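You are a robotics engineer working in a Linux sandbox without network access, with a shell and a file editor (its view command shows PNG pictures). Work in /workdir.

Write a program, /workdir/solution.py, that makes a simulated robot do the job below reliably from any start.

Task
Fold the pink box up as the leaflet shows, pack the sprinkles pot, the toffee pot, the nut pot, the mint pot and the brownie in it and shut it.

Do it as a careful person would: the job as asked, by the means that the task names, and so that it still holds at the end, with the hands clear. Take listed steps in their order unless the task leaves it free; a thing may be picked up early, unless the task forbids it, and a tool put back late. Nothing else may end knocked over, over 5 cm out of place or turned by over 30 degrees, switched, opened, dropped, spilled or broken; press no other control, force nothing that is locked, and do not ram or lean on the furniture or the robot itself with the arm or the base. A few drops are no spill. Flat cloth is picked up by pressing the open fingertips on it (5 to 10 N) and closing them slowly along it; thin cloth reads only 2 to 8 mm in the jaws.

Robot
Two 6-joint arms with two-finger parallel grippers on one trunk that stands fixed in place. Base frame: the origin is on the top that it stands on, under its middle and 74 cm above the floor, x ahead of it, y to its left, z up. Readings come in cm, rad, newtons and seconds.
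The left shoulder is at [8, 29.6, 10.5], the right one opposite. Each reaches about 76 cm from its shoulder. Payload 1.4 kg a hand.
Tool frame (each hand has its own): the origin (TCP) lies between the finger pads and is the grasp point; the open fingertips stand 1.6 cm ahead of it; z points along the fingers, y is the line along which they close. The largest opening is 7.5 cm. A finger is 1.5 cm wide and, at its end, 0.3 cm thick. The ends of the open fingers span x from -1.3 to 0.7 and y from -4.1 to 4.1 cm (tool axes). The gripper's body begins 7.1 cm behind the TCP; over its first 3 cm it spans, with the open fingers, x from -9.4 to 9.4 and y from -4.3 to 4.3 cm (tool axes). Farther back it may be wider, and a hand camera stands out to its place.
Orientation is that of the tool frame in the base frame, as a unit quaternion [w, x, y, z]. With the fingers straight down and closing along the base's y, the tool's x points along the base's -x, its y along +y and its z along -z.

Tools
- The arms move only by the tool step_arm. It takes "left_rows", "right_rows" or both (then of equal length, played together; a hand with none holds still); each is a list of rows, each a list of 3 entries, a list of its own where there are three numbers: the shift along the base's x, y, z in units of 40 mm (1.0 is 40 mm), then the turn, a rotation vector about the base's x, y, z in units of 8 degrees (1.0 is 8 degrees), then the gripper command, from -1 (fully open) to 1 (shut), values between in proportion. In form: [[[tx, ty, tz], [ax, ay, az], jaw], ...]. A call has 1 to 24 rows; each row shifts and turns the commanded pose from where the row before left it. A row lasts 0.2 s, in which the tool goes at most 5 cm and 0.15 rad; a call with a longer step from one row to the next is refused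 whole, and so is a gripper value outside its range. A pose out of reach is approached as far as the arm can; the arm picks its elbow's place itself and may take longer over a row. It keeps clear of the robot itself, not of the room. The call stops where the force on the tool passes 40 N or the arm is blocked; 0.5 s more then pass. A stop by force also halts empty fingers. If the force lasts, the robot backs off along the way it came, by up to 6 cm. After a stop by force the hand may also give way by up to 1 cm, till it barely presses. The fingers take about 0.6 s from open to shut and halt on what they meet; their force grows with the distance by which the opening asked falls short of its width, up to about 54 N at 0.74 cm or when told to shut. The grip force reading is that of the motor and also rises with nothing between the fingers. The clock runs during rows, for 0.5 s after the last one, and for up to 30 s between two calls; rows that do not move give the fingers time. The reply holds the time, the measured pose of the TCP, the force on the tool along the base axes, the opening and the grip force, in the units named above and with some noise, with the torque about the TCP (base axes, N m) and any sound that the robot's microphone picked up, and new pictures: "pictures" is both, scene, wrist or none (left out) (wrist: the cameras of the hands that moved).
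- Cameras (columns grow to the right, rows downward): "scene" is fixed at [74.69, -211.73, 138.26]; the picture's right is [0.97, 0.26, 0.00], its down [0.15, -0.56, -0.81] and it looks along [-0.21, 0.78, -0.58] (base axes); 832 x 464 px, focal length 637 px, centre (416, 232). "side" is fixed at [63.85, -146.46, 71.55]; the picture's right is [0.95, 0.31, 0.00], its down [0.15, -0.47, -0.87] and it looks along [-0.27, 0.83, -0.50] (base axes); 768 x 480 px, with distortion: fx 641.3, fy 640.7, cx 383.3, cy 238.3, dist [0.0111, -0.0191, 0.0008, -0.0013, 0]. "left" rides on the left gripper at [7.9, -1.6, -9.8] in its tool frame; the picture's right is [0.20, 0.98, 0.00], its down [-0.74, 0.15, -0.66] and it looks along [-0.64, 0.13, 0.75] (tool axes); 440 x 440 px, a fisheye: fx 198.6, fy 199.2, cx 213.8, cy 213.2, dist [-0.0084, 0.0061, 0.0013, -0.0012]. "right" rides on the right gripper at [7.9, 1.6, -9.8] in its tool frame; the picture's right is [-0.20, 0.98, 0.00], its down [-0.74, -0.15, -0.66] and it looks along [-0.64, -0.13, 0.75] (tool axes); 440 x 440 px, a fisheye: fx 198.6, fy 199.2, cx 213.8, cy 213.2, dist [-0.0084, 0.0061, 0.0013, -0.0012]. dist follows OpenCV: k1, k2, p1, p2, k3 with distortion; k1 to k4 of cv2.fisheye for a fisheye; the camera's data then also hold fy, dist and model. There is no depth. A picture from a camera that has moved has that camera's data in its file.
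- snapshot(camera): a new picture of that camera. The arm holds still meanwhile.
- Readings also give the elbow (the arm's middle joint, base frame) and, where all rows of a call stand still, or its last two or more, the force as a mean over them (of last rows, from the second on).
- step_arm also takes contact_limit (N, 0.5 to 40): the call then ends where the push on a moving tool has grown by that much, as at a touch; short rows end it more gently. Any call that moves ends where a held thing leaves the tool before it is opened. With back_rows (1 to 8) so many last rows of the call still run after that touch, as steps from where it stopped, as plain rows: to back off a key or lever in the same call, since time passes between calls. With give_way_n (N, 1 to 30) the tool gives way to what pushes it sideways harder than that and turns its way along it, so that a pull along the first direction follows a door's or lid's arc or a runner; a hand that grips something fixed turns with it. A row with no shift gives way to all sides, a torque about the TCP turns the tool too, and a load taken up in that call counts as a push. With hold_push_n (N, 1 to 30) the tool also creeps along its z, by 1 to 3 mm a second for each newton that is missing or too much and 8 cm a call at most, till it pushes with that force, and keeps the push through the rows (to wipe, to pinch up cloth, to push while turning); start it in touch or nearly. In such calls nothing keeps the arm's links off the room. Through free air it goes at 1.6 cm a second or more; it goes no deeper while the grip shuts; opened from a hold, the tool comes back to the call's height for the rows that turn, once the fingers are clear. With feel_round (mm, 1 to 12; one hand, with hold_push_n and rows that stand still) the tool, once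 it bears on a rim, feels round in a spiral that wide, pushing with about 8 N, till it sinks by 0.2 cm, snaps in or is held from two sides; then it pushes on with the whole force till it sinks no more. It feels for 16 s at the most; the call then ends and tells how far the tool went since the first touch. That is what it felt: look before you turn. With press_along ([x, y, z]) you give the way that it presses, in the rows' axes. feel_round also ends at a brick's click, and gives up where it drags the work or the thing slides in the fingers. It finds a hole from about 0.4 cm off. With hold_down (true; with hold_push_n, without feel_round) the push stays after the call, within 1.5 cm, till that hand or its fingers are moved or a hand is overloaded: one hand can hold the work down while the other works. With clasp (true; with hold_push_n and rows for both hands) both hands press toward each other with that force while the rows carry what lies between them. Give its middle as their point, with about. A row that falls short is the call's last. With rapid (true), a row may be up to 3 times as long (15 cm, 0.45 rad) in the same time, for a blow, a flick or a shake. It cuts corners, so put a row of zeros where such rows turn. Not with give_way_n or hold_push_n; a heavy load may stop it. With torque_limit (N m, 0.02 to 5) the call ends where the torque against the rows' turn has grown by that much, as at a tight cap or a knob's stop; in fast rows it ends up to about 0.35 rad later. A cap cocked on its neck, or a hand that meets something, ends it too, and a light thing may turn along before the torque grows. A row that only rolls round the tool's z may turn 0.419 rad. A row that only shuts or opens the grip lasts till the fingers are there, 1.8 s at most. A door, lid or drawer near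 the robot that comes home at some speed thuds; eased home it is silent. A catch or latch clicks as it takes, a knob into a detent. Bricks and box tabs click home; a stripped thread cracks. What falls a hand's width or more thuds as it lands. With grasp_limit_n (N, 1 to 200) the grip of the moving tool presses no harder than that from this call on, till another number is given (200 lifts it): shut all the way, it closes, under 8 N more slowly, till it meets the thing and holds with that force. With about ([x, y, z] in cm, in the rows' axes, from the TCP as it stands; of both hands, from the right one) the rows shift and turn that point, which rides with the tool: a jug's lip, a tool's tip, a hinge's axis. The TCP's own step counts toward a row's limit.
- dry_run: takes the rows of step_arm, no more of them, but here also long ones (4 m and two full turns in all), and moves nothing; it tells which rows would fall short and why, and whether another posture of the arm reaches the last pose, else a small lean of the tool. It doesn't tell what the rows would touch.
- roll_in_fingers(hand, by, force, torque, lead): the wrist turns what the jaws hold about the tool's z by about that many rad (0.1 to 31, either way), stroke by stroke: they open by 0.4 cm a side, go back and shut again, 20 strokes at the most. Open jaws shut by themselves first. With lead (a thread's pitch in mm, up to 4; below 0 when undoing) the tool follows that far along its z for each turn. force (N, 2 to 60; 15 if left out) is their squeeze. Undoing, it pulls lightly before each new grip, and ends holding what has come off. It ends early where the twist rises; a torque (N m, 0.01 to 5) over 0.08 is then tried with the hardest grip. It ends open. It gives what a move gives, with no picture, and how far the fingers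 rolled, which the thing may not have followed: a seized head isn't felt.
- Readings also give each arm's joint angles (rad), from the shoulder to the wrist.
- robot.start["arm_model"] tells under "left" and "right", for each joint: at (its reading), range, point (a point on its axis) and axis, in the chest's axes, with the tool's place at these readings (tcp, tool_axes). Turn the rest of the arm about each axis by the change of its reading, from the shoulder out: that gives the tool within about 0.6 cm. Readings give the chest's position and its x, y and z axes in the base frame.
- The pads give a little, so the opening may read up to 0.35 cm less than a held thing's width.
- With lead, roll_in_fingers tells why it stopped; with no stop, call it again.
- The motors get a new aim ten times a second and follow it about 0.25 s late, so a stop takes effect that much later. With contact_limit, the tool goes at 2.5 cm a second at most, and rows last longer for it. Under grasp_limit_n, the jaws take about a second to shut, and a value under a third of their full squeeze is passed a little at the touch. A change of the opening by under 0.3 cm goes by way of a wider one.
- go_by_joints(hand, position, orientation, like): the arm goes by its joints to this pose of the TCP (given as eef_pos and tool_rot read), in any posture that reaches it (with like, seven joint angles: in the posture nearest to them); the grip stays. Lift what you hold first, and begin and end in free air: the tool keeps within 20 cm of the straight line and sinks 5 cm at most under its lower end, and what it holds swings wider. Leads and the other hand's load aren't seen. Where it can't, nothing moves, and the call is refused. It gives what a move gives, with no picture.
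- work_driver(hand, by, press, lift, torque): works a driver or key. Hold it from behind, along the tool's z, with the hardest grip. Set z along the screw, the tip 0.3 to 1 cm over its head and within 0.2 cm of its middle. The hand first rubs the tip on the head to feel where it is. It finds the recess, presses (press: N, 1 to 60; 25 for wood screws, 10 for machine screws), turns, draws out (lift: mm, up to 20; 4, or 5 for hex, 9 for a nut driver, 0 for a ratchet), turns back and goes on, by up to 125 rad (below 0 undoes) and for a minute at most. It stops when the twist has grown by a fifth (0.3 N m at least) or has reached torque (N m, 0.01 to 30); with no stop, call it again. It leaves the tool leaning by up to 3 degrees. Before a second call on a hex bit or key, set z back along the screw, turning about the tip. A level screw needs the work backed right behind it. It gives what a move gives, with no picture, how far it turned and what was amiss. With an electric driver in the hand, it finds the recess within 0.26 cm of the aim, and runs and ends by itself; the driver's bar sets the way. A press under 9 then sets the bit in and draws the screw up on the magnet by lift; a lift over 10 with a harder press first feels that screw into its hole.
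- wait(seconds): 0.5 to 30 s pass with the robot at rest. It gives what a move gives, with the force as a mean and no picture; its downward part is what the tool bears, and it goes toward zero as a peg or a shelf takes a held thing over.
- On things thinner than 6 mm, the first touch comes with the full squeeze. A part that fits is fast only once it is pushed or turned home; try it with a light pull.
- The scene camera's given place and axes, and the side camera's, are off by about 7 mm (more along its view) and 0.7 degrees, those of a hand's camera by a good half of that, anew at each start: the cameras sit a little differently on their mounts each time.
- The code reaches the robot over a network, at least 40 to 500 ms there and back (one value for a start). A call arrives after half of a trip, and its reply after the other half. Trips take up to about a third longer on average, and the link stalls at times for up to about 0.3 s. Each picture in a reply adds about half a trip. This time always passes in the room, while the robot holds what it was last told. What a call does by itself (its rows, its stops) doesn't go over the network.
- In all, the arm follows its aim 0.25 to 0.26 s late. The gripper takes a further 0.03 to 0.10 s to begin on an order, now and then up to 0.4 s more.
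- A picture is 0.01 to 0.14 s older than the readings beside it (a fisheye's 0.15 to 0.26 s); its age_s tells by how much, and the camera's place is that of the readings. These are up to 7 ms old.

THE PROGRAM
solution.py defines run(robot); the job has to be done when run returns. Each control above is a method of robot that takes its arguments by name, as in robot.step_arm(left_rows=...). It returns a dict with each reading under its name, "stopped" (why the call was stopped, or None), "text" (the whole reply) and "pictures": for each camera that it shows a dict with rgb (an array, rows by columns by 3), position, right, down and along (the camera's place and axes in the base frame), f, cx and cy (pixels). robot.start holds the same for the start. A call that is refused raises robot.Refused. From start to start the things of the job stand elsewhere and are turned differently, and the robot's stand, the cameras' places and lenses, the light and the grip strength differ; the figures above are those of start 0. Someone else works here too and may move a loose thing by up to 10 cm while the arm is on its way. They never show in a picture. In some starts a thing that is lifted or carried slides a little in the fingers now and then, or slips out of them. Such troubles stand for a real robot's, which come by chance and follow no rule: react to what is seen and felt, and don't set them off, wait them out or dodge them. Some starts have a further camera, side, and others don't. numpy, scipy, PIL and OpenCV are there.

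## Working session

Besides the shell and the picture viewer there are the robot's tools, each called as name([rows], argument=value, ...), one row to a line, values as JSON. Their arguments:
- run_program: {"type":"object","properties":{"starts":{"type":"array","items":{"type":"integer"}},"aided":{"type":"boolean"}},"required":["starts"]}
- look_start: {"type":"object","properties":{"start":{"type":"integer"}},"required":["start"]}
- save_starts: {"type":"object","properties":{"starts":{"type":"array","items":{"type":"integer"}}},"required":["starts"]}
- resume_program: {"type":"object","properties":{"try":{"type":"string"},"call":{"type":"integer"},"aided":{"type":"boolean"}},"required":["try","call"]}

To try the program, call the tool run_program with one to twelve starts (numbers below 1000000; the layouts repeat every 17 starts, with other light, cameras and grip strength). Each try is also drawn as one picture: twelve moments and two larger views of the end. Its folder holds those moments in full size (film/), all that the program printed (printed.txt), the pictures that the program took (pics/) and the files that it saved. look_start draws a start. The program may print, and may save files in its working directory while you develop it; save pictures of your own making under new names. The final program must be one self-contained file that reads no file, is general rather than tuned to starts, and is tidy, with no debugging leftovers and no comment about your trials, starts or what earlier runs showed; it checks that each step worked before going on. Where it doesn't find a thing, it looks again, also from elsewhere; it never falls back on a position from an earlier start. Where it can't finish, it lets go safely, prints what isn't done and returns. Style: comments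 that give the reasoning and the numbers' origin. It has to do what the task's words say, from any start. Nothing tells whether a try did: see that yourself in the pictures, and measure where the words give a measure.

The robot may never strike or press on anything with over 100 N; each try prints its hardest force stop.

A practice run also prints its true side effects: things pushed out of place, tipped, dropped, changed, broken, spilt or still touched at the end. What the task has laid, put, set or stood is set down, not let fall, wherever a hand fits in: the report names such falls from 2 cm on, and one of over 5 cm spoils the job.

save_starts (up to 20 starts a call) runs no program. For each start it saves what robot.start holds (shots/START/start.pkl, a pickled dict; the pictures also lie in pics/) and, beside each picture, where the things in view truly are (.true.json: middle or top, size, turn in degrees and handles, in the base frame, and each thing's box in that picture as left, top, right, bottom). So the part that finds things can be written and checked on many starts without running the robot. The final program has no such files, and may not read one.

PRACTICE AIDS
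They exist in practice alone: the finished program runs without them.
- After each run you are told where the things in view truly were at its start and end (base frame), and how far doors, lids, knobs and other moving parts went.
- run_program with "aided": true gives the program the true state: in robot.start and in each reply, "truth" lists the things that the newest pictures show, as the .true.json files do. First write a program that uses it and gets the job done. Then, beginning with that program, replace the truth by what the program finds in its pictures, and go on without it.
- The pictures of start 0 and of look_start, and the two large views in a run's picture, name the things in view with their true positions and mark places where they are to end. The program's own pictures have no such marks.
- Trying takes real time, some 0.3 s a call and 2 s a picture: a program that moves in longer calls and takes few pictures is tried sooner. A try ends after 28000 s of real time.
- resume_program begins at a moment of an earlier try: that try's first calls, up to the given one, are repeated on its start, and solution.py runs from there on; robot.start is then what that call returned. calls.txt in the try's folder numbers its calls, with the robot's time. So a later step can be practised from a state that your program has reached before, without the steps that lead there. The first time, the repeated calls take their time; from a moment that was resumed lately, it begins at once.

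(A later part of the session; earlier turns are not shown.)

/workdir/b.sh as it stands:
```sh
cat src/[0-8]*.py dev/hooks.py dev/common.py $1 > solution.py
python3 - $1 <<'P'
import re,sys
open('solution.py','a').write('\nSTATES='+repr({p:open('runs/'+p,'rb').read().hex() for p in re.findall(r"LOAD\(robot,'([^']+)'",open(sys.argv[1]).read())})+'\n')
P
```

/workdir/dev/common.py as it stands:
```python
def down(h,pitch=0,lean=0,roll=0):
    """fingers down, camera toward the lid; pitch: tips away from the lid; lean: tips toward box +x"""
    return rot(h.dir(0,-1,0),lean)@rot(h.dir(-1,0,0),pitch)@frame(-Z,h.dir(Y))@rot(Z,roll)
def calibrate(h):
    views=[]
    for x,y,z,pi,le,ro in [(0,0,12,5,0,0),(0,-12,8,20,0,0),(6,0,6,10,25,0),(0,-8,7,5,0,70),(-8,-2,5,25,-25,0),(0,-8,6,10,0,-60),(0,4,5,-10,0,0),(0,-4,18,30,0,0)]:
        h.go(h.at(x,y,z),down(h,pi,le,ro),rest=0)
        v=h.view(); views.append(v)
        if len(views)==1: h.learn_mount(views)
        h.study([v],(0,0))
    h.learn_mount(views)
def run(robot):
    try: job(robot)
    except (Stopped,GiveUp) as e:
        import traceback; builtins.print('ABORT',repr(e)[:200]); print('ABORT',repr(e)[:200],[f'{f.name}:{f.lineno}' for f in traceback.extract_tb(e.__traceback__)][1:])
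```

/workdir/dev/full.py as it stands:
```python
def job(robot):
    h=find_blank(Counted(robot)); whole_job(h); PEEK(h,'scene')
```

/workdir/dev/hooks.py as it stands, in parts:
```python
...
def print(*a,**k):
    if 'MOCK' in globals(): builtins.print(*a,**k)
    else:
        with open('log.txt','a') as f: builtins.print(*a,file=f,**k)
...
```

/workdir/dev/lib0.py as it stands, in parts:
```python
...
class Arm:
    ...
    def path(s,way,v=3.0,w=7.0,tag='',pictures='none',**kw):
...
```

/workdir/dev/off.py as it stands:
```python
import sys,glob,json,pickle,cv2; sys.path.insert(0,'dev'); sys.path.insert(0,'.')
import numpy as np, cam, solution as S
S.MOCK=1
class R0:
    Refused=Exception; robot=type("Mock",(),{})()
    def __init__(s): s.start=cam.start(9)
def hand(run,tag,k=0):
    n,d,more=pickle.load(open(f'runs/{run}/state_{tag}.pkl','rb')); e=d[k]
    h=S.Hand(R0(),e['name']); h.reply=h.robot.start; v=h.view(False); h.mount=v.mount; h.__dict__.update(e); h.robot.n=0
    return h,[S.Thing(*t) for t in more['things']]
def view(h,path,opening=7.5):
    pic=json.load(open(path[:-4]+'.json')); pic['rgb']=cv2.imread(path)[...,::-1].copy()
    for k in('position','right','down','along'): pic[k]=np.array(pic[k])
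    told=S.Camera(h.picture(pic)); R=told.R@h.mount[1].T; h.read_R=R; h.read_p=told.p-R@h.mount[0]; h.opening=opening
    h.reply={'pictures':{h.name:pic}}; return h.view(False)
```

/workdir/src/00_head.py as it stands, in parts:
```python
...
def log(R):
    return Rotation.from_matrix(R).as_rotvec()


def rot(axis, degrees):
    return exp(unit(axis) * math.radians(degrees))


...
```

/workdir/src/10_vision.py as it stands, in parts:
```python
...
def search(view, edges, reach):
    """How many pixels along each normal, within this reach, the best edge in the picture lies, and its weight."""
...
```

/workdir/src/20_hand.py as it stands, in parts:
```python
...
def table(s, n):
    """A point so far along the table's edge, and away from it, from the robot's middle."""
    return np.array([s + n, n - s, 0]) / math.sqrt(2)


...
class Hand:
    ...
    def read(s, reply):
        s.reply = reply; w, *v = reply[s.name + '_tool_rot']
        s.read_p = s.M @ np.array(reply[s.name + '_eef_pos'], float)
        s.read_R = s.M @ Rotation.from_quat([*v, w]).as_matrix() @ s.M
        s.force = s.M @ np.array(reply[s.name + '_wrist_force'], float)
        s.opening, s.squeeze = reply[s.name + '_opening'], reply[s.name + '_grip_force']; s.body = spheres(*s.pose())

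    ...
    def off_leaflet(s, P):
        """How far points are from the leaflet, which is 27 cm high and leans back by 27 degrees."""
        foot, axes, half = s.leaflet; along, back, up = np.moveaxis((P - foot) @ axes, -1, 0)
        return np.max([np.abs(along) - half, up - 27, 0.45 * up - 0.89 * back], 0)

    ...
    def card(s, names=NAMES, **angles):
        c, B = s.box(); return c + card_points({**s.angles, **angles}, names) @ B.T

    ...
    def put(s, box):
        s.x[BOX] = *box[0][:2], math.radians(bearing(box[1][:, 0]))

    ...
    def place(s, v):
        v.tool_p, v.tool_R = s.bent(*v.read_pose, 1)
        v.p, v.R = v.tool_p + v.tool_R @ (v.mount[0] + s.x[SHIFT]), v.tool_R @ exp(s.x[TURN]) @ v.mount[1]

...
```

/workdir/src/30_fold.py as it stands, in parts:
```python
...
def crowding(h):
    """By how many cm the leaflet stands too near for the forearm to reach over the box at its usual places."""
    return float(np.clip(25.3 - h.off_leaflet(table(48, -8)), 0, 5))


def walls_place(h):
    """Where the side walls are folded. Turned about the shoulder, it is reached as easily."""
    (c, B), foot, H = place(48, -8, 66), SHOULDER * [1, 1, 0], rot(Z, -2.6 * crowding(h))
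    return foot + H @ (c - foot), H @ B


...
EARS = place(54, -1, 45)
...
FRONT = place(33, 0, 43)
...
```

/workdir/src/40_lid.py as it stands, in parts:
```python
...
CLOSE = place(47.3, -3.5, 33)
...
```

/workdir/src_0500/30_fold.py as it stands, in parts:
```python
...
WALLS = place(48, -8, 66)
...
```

```bash
cd /workdir; sh b.sh dev/full.py; cat > dev/t30.py <<'E'
import sys; sys.path.insert(0,'dev'); sys.path.insert(0,'.')
from off import *
h,_=hand('078_start66','ears')
L={0:(34.3,22.8,-49),2:(40.6,18.6,-39),3:(38.5,23.5,-41),4:(25.2,20.7,-39),5:(28,25,-47),6:(40.6,24.2,-47),7:(38.5,22.1,-53),8:(36.4,24.2,-47),9:(42.7,17.2,-37),10:(40.6,15.1,-39),11:(35.7,24.2,-47),12:(38.5,23.5,-45),13:(37.1,22.1,-49)}
for k,(s,n,y) in L.items():
    h.leaflet=S.table(s,n),S.rot(S.Z,y),21.3; out=[]
    for name,b in dict(WALLS=S.walls_place(h),EARS=S.EARS,tilt=S.place(52,-2,37),FRONT=S.FRONT,CLOSE=S.CLOSE).items():
        h.put(b); ang=dict(wingR=87,back=14,flap=82) if name=='CLOSE' else {}
        out.append(f'{name} {h.off_leaflet(h.card(**ang)).min():.1f}')
    print(k,*out,round(S.crowding(h),1))
E
python3 dev/t30.py; grep -h leaflet runs/078*/log.txt | grep -v '!!' | cut -c1-80
```

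```text
0 WALLS 12.7 EARS 10.0 tilt 8.0 FRONT 9.8 CLOSE 13.8 0.0
2 WALLS 14.6 EARS 4.8 tilt 2.2 FRONT 3.9 CLOSE 7.3 1.1
3 WALLS 16.7 EARS 9.8 tilt 7.2 FRONT 7.3 CLOSE 12.4 0.0
4 WALLS 16.2 EARS 8.1 tilt 5.5 FRONT 4.4 CLOSE 10.5 0.0
5 WALLS 15.4 EARS 11.8 tilt 9.5 FRONT 10.9 CLOSE 15.3 0.0
6 WALLS 15.1 EARS 11.5 tilt 9.2 FRONT 10.6 CLOSE 15.0 0.0
7 WALLS 10.7 EARS 9.3 tilt 8.4 FRONT 10.9 CLOSE 13.3 0.0
8 WALLS 15.0 EARS 11.4 tilt 9.1 FRONT 10.5 CLOSE 14.8 0.0
9 WALLS 16.2 EARS 2.8 tilt 0.3 FRONT 3.9 CLOSE 5.1 2.4
10 WALLS 15.3 EARS 1.7 tilt -0.9 FRONT 2.1 CLOSE 4.2 4.2
11 WALLS 14.9 EARS 11.3 tilt 9.0 FRONT 10.5 CLOSE 14.8 0.0
12 WALLS 15.2 EARS 10.7 tilt 8.1 FRONT 9.0 CLOSE 13.7 0.0
13 WALLS 12.3 EARS 9.6 tilt 7.6 FRONT 9.4 CLOSE 13.4 0.0
   leaflet 166 37.09999999999997 17.89999999999999 -46.99999999999999
   leaflet 153 32.19999999999998 20.699999999999996 -46.99999999999999
   leaflet 134 33.59999999999998 21.4 -48.99999999999999
   leaflet 143 34.299999999999976 22.79999999999999 -46.99999999999999
   leaflet 166 41.29999999999997 18.599999999999994 -39.0
   leaflet 146 38.49999999999998 23.499999999999996 -40.99999999999999
   leaflet 155 25.89999999999999 20.699999999999996 -36.99999999999999
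   leaflet 156 27.999999999999986 24.89999999999999 -46.99999999999999
   leaflet 169 42.69999999999997 17.199999999999996 -36.99999999999999
   leaflet 161 40.59999999999997 15.099999999999994 -40.99999999999999
   leaflet 144 36.39999999999998 23.499999999999993 -46.99999999999999
   leaflet 145 38.49999999999998 23.499999999999996 -45.0
```

```bash
cd /workdir; cat > dev/wingtab.py <<'E'
import re,glob,sys
for f in sorted(glob.glob(sys.argv[1]+'/log.txt')):
    T=open(f).read()
    if 'saved far' not in T: continue
    L=T.split('saved far')[1].split('saved edges')[0].split('\n'); out=[]
    for i,l in enumerate(L):
        if l.startswith('plan flatten'):
            j=i+1; peek=''; F=''
            while j<len(L)-1 and ' fit ' not in L[j]:
                if 'peek' in L[j]: peek=L[j]; F=re.search(r'F\[.*?(-?\d+)\.\] o=(\S+)/\S+ g=(\d+)',L[j-1])
                j+=1
            m=re.search(r'(wing.)=(\d+)~',L[j])
            if not m: continue
            n=m.group(1); t=re.search(n+r'=(\d+)',L[j].split('|')[1]); p=re.search(n+r'=(\d+)',peek)
            out.append(f"{n[-1]} plan{l.split()[2]} peak{p and p.group(1)} F{F and F.groups()} rest{t and t.group(1)} est{m.group(2)}".replace("'",''))
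    print(f[5:8],f[14:16],' | '.join(out),'DONE' if 'DONE' in T else 'lid' if 'stay shut' in T else '')
E
python3 dev/wingtab.py 'runs/07[4-8]*'; n=$(grep -n 'saved close' runs/078_start67/log.txt | cut -d: -f1);  tail -n +$n runs/078_start67/log.txt | grep -E 'peek|FAILED' | head -6 | cut -c1-200;  n=$(grep -n 'saved close' runs/078_start66/log.txt | cut -d: -f1);  tail -n +$n runs/078_start66/log.txt | grep -E 'peek|FAILED' | head -6 | cut -c1-200; grep -n -A12 '^PANELS\|^def rounded\|^OUTLINE' src/10_vision.py | head -50
```

```text
076 34 L plan0 peak158 F(14, 1.87, 0) rest86 est95 | R plan1 peak166 F(16, 1.9, 0) rest92 est100 
076 37 L plan0 peak164 F(14, 1.91, 0) rest89 est90 | R plan1 peak165 F(15, 1.82, 0) rest90 est91 
076 38 L plan0 peak162 F(14, 1.94, 0) rest88 est98 | R plan1 peak163 F(16, 1.91, 0) rest89 est94 DONE
076 40 L plan0 peak164 F(16, 1.82, 0) rest85 est91 | R plan5 peak164 F(16, 1.85, 0) rest88 est94 DONE
076 41 L plan0 peak163 F(12, 1.88, 0) rest90 est102 | R plan1 peak165 F(15, 1.9, 0) rest93 est97 DONE
076 42 L plan0 peak157 F(14, 1.88, 0) rest84 est87 | R plan1 peak156 F(17, 1.98, 0) rest84 est92 DONE
076 43 L plan0 peak165 F(18, 1.89, 0) rest89 est89 | R plan1 peak165 F(18, 1.84, 0) rest88 est89 DONE
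076 44 L plan0 peak141 F(15, 2.0, 1) rest77 est82 | L plan2 peak165 F(17, 1.9, 0) rest90 est88 | R plan5 peak165 F(18, 1.79, 0) rest91 est98 DONE
076 45 L plan0 peak164 F(16, 1.82, 0) rest89 est90 | R plan1 peak164 F(16, 1.8, 0) rest88 est91 DONE
076 46 L plan0 peak161 F(12, 1.92, 0) rest90 est93 | R plan1 peak164 F(16, 1.87, 0) rest92 est99 DONE
076 47 L plan0 peak165 F(16, 1.88, 0) rest91 est100 | R plan1 peak165 F(18, 1.8, 0) rest91 est97 DONE
077 49 L plan0 peak162 F(17, 1.93, 0) rest86 est88 | R plan1 peak163 F(14, 1.88, 0) rest88 est90 
077 51 L plan0 peak162 F(16, 1.82, 0) rest86 est91 | R plan1 peak166 F(22, 1.87, 0) rest92 est93 DONE
077 54 L plan0 peak164 F(14, 1.92, 0) rest88 est89 | R plan1 peak164 F(21, 1.88, 0) rest90 est92 
077 55 L plan0 peak162 F(17, 1.87, 0) rest86 est89 | R plan1 peak165 F(20, 1.89, 0) rest92 est100 
077 57 L plan0 peak163 F(15, 1.85, 0) rest88 est99 | R plan1 peak164 F(15, 1.88, 0) rest90 est99 
077 58 L plan0 peak165 F(17, 1.89, 0) rest91 est99 | R plan1 peak163 F(16, 1.91, 0) rest91 est98 
077 61 L plan0 peak165 F(19, 1.76, 0) rest88 est91 | R plan1 peak157 F(12, 1.89, 0) rest83 est84 | R plan1 peak165 F(16, 1.86, 0) rest90 est99 
077 64 L plan0 peak165 F(17, 1.86, 0) rest89 est100 | R plan1 peak165 F(17, 1.81, 0) rest92 est97 
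078 65 L plan0 peak160 F(12, 1.84, 0) rest85 est90 | R plan1 peak161 F(15, 1.92, 0) rest85 est91 
078 66 L plan0 peak164 F(18, 1.91, 0) rest88 est89 | R plan1 peak162 F(14, 1.89, 0) rest84 est87 DONE
078 67 L plan0 peak158 F(12, 1.9, 0) rest83 est89 | R plan1 peak163 F(15, 1.86, 0) rest85 est89 lid
078 68 L plan0 peak166 F(16, 1.79, 0) rest91 est101 | R plan1 peak165 F(17, 1.89, 0) rest92 est99 DONE
078 70 L plan0 peak162 F(12, 1.86, 0) rest87 est90 | R plan1 peak163 F(14, 1.8, 0) rest87 est91 
078 71 L plan0 peak162 F(16, 1.83, 0) rest85 est91 | R plan1 peak164 F(14, 1.87, 0) rest86 est87 lid
078 78 L plan0 peak165 F(21, 1.79, 0) rest91 est96 | R plan1 peak164 F(18, 1.82, 0) rest90 est98 DONE
078 79 L plan0 peak158 F(16, 1.92, 0) rest85 est88 | R plan1 peak162 F(14, 1.91, 0) rest88 est94 lid
078 80 L plan0 peak162 F(13, 1.85, 0) rest86 est95 | R plan1 peak165 F(16, 1.85, 0) rest91 est98 DONE
#803    peek BOX[32.8,-36.2,0.2] 34 tilt0 earFL=90 earFR=90 flap=84 front=90 inner=102 lid=-2 sideL=90 top=78 wingR=85
#809    peek BOX[32.8,-36.2,0.2] 34 tilt0 earFL=90 earFR=90 flap=84 front=90 inner=102 lid=25 top=78 wingL=82 wingR=85
#815    peek BOX[33.0,-36.5,0.2] 33 tilt0 earFL=90 earFR=90 flap=84 front=90 inner=101 lid=23 top=78 wingL=82 wingR=85
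FAILED shut was stopped: the card does not give
#819    peek BOX[33.6,-36.9,0.9] 31 tilt5 earFL=91 earFR=90 flap=84 front=90 inner=101 lid=41 top=78 wingL=77 wingR=85
#833    peek BOX[34.0,-37.7,0.2] 30 tilt0 earBL=94 earBR=89 earFL=90 earFR=90 front=90 inner=103 sideL=88 sideR=89 top=77
#740    peek BOX[32.7,-36.9,0.2] 33 tilt0 earFL=90 earFR=90 flap=83 front=90 inner=102 lid=-2 sideL=90 top=78 wingR=84
#748    peek BOX[32.8,-37.0,0.2] 33 tilt0 earFL=90 earFR=90 flap=83 front=90 inner=102 lid=28 top=78 wingL=88 wingR=84
#754    peek BOX[32.9,-37.2,0.2] 33 tilt0 earFL=90 earFR=90 flap=83 front=90 inner=102 lid=27 top=77 wingL=88 wingR=84
#763    peek BOX[32.8,-37.1,0.2] 31 tilt0 earFL=90 earFR=90 flap=109 front=90 inner=102 lid=85 sideR=89 top=77 wingR=88
#769    peek BOX[32.8,-37.1,0.2] 31 tilt0 back=90 earBR=90 flap=89 front=90 inner=102 lid=92 sideR=90 top=77 wingR=88
#780    peek BOX[32.8,-36.9,0.2] 31 tilt0 back=88 front=90 inner=102 lid=94 sideL=90 sideR=90 top=77 wingL=88 wingR=88
140:PANELS = make_panels()
141-NAMES = list(PANELS)
142-CREASES = NAMES[1:]
143-SLOTS = [[(side * 2.92, -8.73), (side * 6.53, -8.73), (side * 6.53, -8.28), (side * 2.92, -8.28)] for side in (-1, 1)]
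144-# A map of the flat blank, of so many cells a cm and from this corner on, tells which panel lies where.
145-GRID, CORNER = 20, np.array([-15.0, -21.0])
146-
147-
148-def make_map():
149-    ids = np.full((58 * GRID, 30 * GRID), -1, np.int16)
150-    for i, polygon in [(i, PANELS[n][3]) for i, n in enumerate(NAMES)] + [(-1, slot) for slot in SLOTS]:
151-        cv2.fillPoly(ids, [np.round((np.array(polygon) - CORNER) * GRID).astype(np.int32)], i)
152-    return ids
```

```bash
cd /workdir; grep -l -i 'wait(\|rest=1[0-9]\|rest=2[0-9]' dev/*.py | head; sed -n 1,329p src/10_vision.py | grep -n 'def \|^class ' ; grep -n -B3 -A8 "R=R\|'R'" src/10_vision.py | tail -30; for f in runs/078*/log.txt; do grep -B1 -A1 'peek' $f | grep -A2 'flatten' | grep -o 'flatten:[0-9]* *t=[0-9]*' | tail -2 | tr '\n' ' '; echo $f; done
```

```text
dev/e6.py
dev/mock.py
4:class Camera:
7:    def __init__(s, pic):
16:    def lens(s, Q):
34:    def project(s, P):
37:    def local_rays(s, uv):
48:class View(Camera):
51:    def __init__(s, pic):
65:    def block(s, polygons):
70:def sample(image, uv):
78:def hand_outline(view, grow=0.45):
92:def find_apex(view, guess):
115:def make_panels():
117:    def both(*half):
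148:def make_map():
158:def panel_at(xy):
167:def make_edges(step=0.45):
196:def axis_of(name):
202:def descendants(name):
211:def placements(angles):
222:def folded(Rs, ts, panel, xy, z=CARD / 2):
227:def card_points(angles, names=NAMES):
234:def first_hit(Rs, ts, eye, rays):
246:def edge_points(view, R, p, angles):
248:    def pixels(points):
272:def search(view, edges, reach):
279:    def profile(image):
302:def fit_card(view, R, p, angles, cov):
129-    wall = np.array([(8.65, -8.8), (13.8, -8.8), (13.8, 8.8), (8.65, 8.8)])
130-    ear = np.array([(9.05, 8.8), (13.6, 8.8), (13.6, 12.75), (12.65, 14.72), (9.05, 14.72)])
131-    wing = np.array([(8.25, 14.85), (9.0, 15.0), (10.0, 15.65), (10.8, 16.5), (11.8, 18.0), (12.6, 19.6), (12.6, 29.3), (8.25, 31.0)])
132:    for side, n in ((-1, 'L'), (1, 'R')):
133-        panels['side' + n] = 'base', (side * 8.65, 0), (side, 0), wall * [side, 1]
134-        panels['earF' + n] = 'side' + n, (0, -8.8), (0, -1), ear * [side, -1]
135-        panels['earB' + n] = 'side' + n, (0, 8.8), (0, 1), ear * [side, 1]
136-        panels['wing' + n] = 'lid', (side * 8.25, 0), (side, 0), wing * [side, 1]
137-    return panels
138-
139-
140-PANELS = make_panels()
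--
326-    hit = (w > 0) & (np.abs(d - J @ dx) < 1.2)
327-    # An outline against the table nearly always shows; a crease or an edge against other card often does not.
328-    score = np.where(e['plain'], np.where(hit, 1.0, -1.0), np.where(hit, 0.6, -0.25)).sum()
329:    return dict(x=x, cov=np.linalg.inv(A), hit=hit, plain=e['plain'], score=score, R=R, p=p, angles=angles, e=e)
flatten:1138    t=1046 flatten:1140    t=1050 runs/078_start65/log.txt
flatten:1138    t=1114 flatten:1140    t=1118 runs/078_start66/log.txt
flatten:1138    t=1184 flatten:1140    t=1188 runs/078_start67/log.txt
flatten:1138    t=1125 flatten:1140    t=1130 runs/078_start68/log.txt
flatten:1138    t=1092 flatten:1140    t=1096 runs/078_start70/log.txt
flatten:1138    t=1083 flatten:1140    t=1087 runs/078_start71/log.txt
runs/078_start72/log.txt
runs/078_start73/log.txt
runs/078_start77/log.txt
flatten:1138    t=1168 flatten:1140    t=1172 runs/078_start78/log.txt
flatten:1138    t=1336 flatten:1140    t=1340 runs/078_start79/log.txt
flatten:1138    t=1080 flatten:1140    t=1084 runs/078_start80/log.txt
```

```bash
cd /workdir; sed -n 178,204p runs/078_start70/log.txt | cut -c1-200; grep -h FAILED runs/078*/log.txt | cut -c1-90 | sort | uniq -c; python3 -c "import black" ; python3 -c "import yapf"; python3 -c "import autopep8"; python3 -c "import pyflakes"; python3 -V; cat dev/mock.py | head -70
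```

```text
#176r work:1693       t=340 box[ 0.14 -2.23 11.05] err[ 0.14 -0.25  0.05] r[-0.2 -0.5 -0.9] F[ 0.  3. -2.] o=7.45/7.50 g=0.0  
#179r work:1693       t=350 box[ 0.   -2.15 11.05] err[ 0.   -0.15  0.06] r[ 0.2 -0.3  0.3] F[ 0. -1. -1.] o=7.45/7.50 g=0.1  
#180    fit r 174/199+213/262 210/258+246/276 A=1.8 box[ 27.2 -40.4] 60.7 sideL=77~0.5 earFL=-0~0.7 earBL=-4~1.0 | T: BOX[28.0,-40.7,0.2] 61 tilt0 earFR=19 sideL=74 sideR=25
plan fold_side:1149 0 0.13
   !! other arm 2.8 row 13 of 14 right fold_side:1154
#181r fold_side:1154  t=356 box[14.59 -2.18  5.85] err[-0.   -0.36  0.09] r[-1.1 -0.5 -0.3] F[-2.  2.  0.] o=4.0/4.00 g=0.0  
#182r fold_side:1154  t=357 box[13.66 -2.1   5.35] err[-0.25 -0.02  0.27] r[ 0.3  0.6 -0.4] F[ 2. -1.  0.] o=4.0/4.00 g=0.0  
   !! other arm 3.0 row 0 of 1 right fold_side:1154
#183r fold_side:1154  t=358 box[13.91 -2.18  4.95] err[-0.25 -0.12  0.14] r[-0.   0.5 -0.5] F[ 1. -2. -0.] o=4.0/4.00 g=0.1  
#184r fold_side:1155  t=359 box[11.92 -2.55  2.92] err[-0.19  0.29  0.15] r[ 0.9  0.5 -0.9] F[ 3. -1.  1.] o=4.01/4.00 g=0.0  
#185r fold_side:1156  t=362 box[11.64 -2.78  3.78] err[-0.57 -0.04  0.58] r[0.6 1.9 0.4] F[ 3. -1.  4.] o=0.21/0.00 g=52.0  
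#186r fold_side:1157  t=366 box[ 6.42 -2.93  5.42] err[0. 0. 0.] r[0. 0. 0.] F[-1.  1.  8.] o=0.2/0.00 g=51.8 stopped in row 16 (right hand): the force on the tool passed its limit at 43 N (the readin
FAILED fold_side was stopped: stopped in row 16 (right hand): the force on the tool passed its limit at 43 N (the readings are from after the stop); the commanded pose is now the measured one
#187    peek BOX[28.2,-40.9,0.4] 60 tilt2 earFR=19 front=-7 inner=2 sideL=74 sideR=113 top=4
#188r get_clear:1673  t=368 box[ 5.99 -2.44  5.23] err[-0.43  0.48 -0.18] r[ 1.4  1.3 -0.6] F[ 0. -2.  0.] o=1.49/1.50 g=0.2  
#189r get_clear:1675  t=369 box[ 4.39 -1.38 14.41] err[-0.52  0.27 -0.51] r[ 1.2  1.6 -0.6] F[ 1.  0. -0.] o=1.49/1.50 g=0.1  
#190r work:1693       t=370 box[ 3.95 -0.89 14.21] err[-0.44  0.48 -0.19] r[ 1.1  1.5 -0.2] F[ 0. -1. -0.] o=1.49/1.50 g=0.0  
#191r anchor:581      t=371 box[ 4.18 -1.07 14.29] err[-0.21  0.3  -0.12] r[ 0.7  0.8 -0.1] F[-0.  2. -2.] o=1.49/1.50 g=0.1  
#192r work:1693       t=376 box[ 0.15 -2.02 11.06] err[ 0.15 -0.03  0.06] r[-0.6 -0.4  0.7] F[ 1.  3. -0.] o=7.5/7.50 g=0.0  
#195r work:1693       t=386 box[ 0.04 -1.88 10.9 ] err[ 0.05  0.1  -0.1 ] r[ 0.1 -0.3 -0.6] F[-0. -1. -0.] o=7.5/7.50 g=0.1  
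#196    fit r 138/192+222/317 176/204+189/211 A=1.7 box[ 24.4 -43.5] 55.3 sideR=55~1.2 earFR=-2~7.8 earBR=-1~0.9 | T: BOX[25.0,-43.8,0.2] 55 tilt0 earFR=18 sideL=73 sideR=58
plan fold_side:1149 0 0.13
#197r fold_side:1154  t=392 box[12.68 -1.69  7.82] err[-0.15  0.14  0.3 ] r[0.1 0.  0.4] F[-0.  1. -1.] o=4.01/4.00 g=0.1  
#198r fold_side:1154  t=392 box[12.02 -1.83  7.  ] err[-0.13  0.25  0.16] r[ 0.4  0.1 -0.3] F[ 1. -2.  0.] o=4.01/4.00 g=0.1  
#199r fold_side:1154  t=394 box[12.16 -2.07  6.78] err[-0.11  0.26  0.1 ] r[ 0.4 -0.3 -0.4] F[-2.  2.  0.] o=4.01/4.00 g=0.1  
#200r fold_side:1155  t=395 box[10.19 -2.74  4.64] err[-0.03  0.37  0.01] r[ 0.9  0.  -0.7] F[ 2. -1. -0.] o=4.01/4.00 g=0.1  
#201r fold_side:1156  t=397 box[11.92 -3.05  3.49] err[-0.17 -0.04  0.19] r[0.1 0.2 0.3] F[-1.  0. -0.] o=0.21/0.00 g=52.0  
      1 FAILED fold_side was stopped: stopped in row 16 (right hand): the force on the tool passed
      1 FAILED move_thing was stopped: stopped in row 11 (right hand): the held thing left the too
      1 FAILED pinch_ear was stopped: out of reach
      5 FAILED put_in was stopped: a pot is not where it was
      9 FAILED put_in was stopped: out of reach
      1 FAILED put_in was stopped: stopped in row 4 (right hand): the held thing left the tool; th
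      1 FAILED put_in was stopped: stopped in row 8 (right hand): the held thing left the tool; th
      1 FAILED put_in was stopped: the jaws have missed a pot
      9 FAILED shut was stopped: the card does not give
Python 3.13.15
import sys,copy; sys.path.insert(0,'dev'); sys.path.insert(0,'.')
import numpy as np, cam
from scipy.spatial.transform import Rotation as Rot
import io,contextlib,solution
class Mock:
    mock=1
    class Refused(Exception): pass
    def __init__(s,n,box=None):
        s.start=cam.start(n); s.start['truth']=list(cam.truth(n).values()); s.r=dict(s.start); s.r['text']=''; s.r['stopped']=None
        if box:
            for t in s.start['truth']:
                if t['name']=='pink box': t['centre']=[box[0],box[1],0.2]; t['yaw']=box[2]
    def step_arm(s,**kw):
        s.r=dict(s.r); s.lim=kw.get('grasp_limit_n',getattr(s,'lim',200))
        for h in ('left','right'):
            for t,a,j in kw.get(h+'_rows') or []:
                assert np.linalg.norm(t)*4<=5 and np.linalg.norm(a)*8<=8.59,(t,a)
                s.r[h+'_eef_pos']=list(np.array(s.r[h+'_eef_pos'])+4*np.array(t))
                q=s.r[h+'_tool_rot']; q=(Rot.from_rotvec(np.radians(a)*8)*Rot.from_quat([q[1],q[2],q[3],q[0]])).as_quat()
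                s.r[h+'_tool_rot']=[q[3],q[0],q[1],q[2]]; s.r[h+'_opening']=max(0.25,round((1-j)*3.75,2)); s.r[h+'_grip_force']=40*(j==1)
                if j==1 and s.lim in (8,12): s.r[h+'_opening']=4.7
        return s.r
    def snapshot(s,**kw): return s.r
    def wait(s,**kw): return s.r
    def go_by_joints(s,**kw): return s.r
def study(s,views,moved=None,**unsure):
    s.expect(**{n:g[0] for n,g in unsure.items()}); return [dict(hit=np.ones(300,bool),plain=np.ones(300,bool),score=300) for v in views]
solution.Hand.study=study; solution.Hand.learn_mount=lambda s,v:None
solution.MOCK=1
THINGS=[solution.Thing('pot' if n.endswith('pot') else n,np.array(t['centre']),t['yaw'],1) for n,t in cam.truth(int(sys.argv[1])).items() if n.endswith(' pot') or n=='brownie']
LEAF={2:(40.6,18.6,-39),7:(38.5,22.1,-53),8:(36.4,24.2,-47),10:(40.6,15.1,-39),11:(35.7,24.2,-47),13:(37.1,22.1,-49),0:(34.5,22.8,-47),4:(26.3,21.4,-39),5:(28.2,24.9,-47),6:(40.1,24.2,-47),9:(42.2,17.2,-37),12:(38,23.5,-45),16:(33.8,21.4,-49),3:(38,23.5,-41)}
def fl(h,views):
    a,b,y=LEAF.get(int(sys.argv[1])%17,(36,22,-45)); h.leaflet=solution.table(a,b),solution.rot(solution.Z,y),21.3
solution.find_leaflet=fl; solution.bare=lambda h,v,p,t:p@solution.table(0,1)<20 or p@solution.table(1,0)<20
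solution.spot=lambda h,views,c,half,most,**k:[] if sys._getframe(1).f_code.co_name=='is_shut' else [t if half>20 or half==9 else copy.copy(t) for t in THINGS if np.abs(t.p[:2]-np.array(c)[:2]).max()<half+2*(half==9)]
solution.pink_places=lambda views,a,box,cm,deg:[(np.array([*T['centre'][:2],0]),solution.rot(solution.Z,T['yaw']))] if not a else [box]
T=cam.truth(int(sys.argv[1]))['pink box']
L0=solution.LOAD
def LOAD(robot,path):
    hands=L0(robot,path); r=robot.r
    for h in hands:
        r[h.name+'_eef_pos']=list(h.M@h.cmd[0]); q=Rot.from_matrix(h.M@h.cmd[1]@h.M).as_quat(); r[h.name+'_tool_rot']=[q[3],*q[:3]]
    for h in hands: h.read(r)
    THINGS[:]=solution.THINGS
    return hands
solution.LOAD=LOAD
C0=solution.carry
def carry(h,*a,**k):
    c,B=h.box(); C0(h,*a,**k); d,D=h.box()
    for t in THINGS:
        if np.abs(B.T@(t.p-c)).max()<9: t.p=d+D@B.T@(t.p-c)
solution.carry=carry; solution.seat_tabs0=solution.seat_tabs
solution.seat_tabs=lambda h:solution.seat_tabs0(h) or True
f=io.StringIO()
try:
    with contextlib.redirect_stdout(f): solution.run(Mock(int(sys.argv[1]),list(map(float,sys.argv[2:])) or None))
finally:
    for l in f.getvalue().split('\n'):
        if '!!' in l or 'ABORT' in l or l.startswith(('plan','   room','FAILED','DONE','===')): print(l)
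print('mock done')

import pickle; pickle.dump(solution.SWEEP,open(f'/tmp/sweep{sys.argv[1]}.pkl','wb'))Traceback (most recent call last):
  File "<string>", line 1, in <module>
    import black
ModuleNotFoundError: No module named 'black'
Traceback (most recent call last):
  File "<string>", line 1, in <module>
    import yapf
ModuleNotFoundError: No module named 'yapf'
Traceback (most recent call last):
  File "<string>", line 1, in <module>
    import autopep8
ModuleNotFoundError: No module named 'autopep8'
Traceback (most recent call last):
  File "<string>", line 1, in <module>
    import pyflakes
ModuleNotFoundError: No module named 'pyflakes'
```

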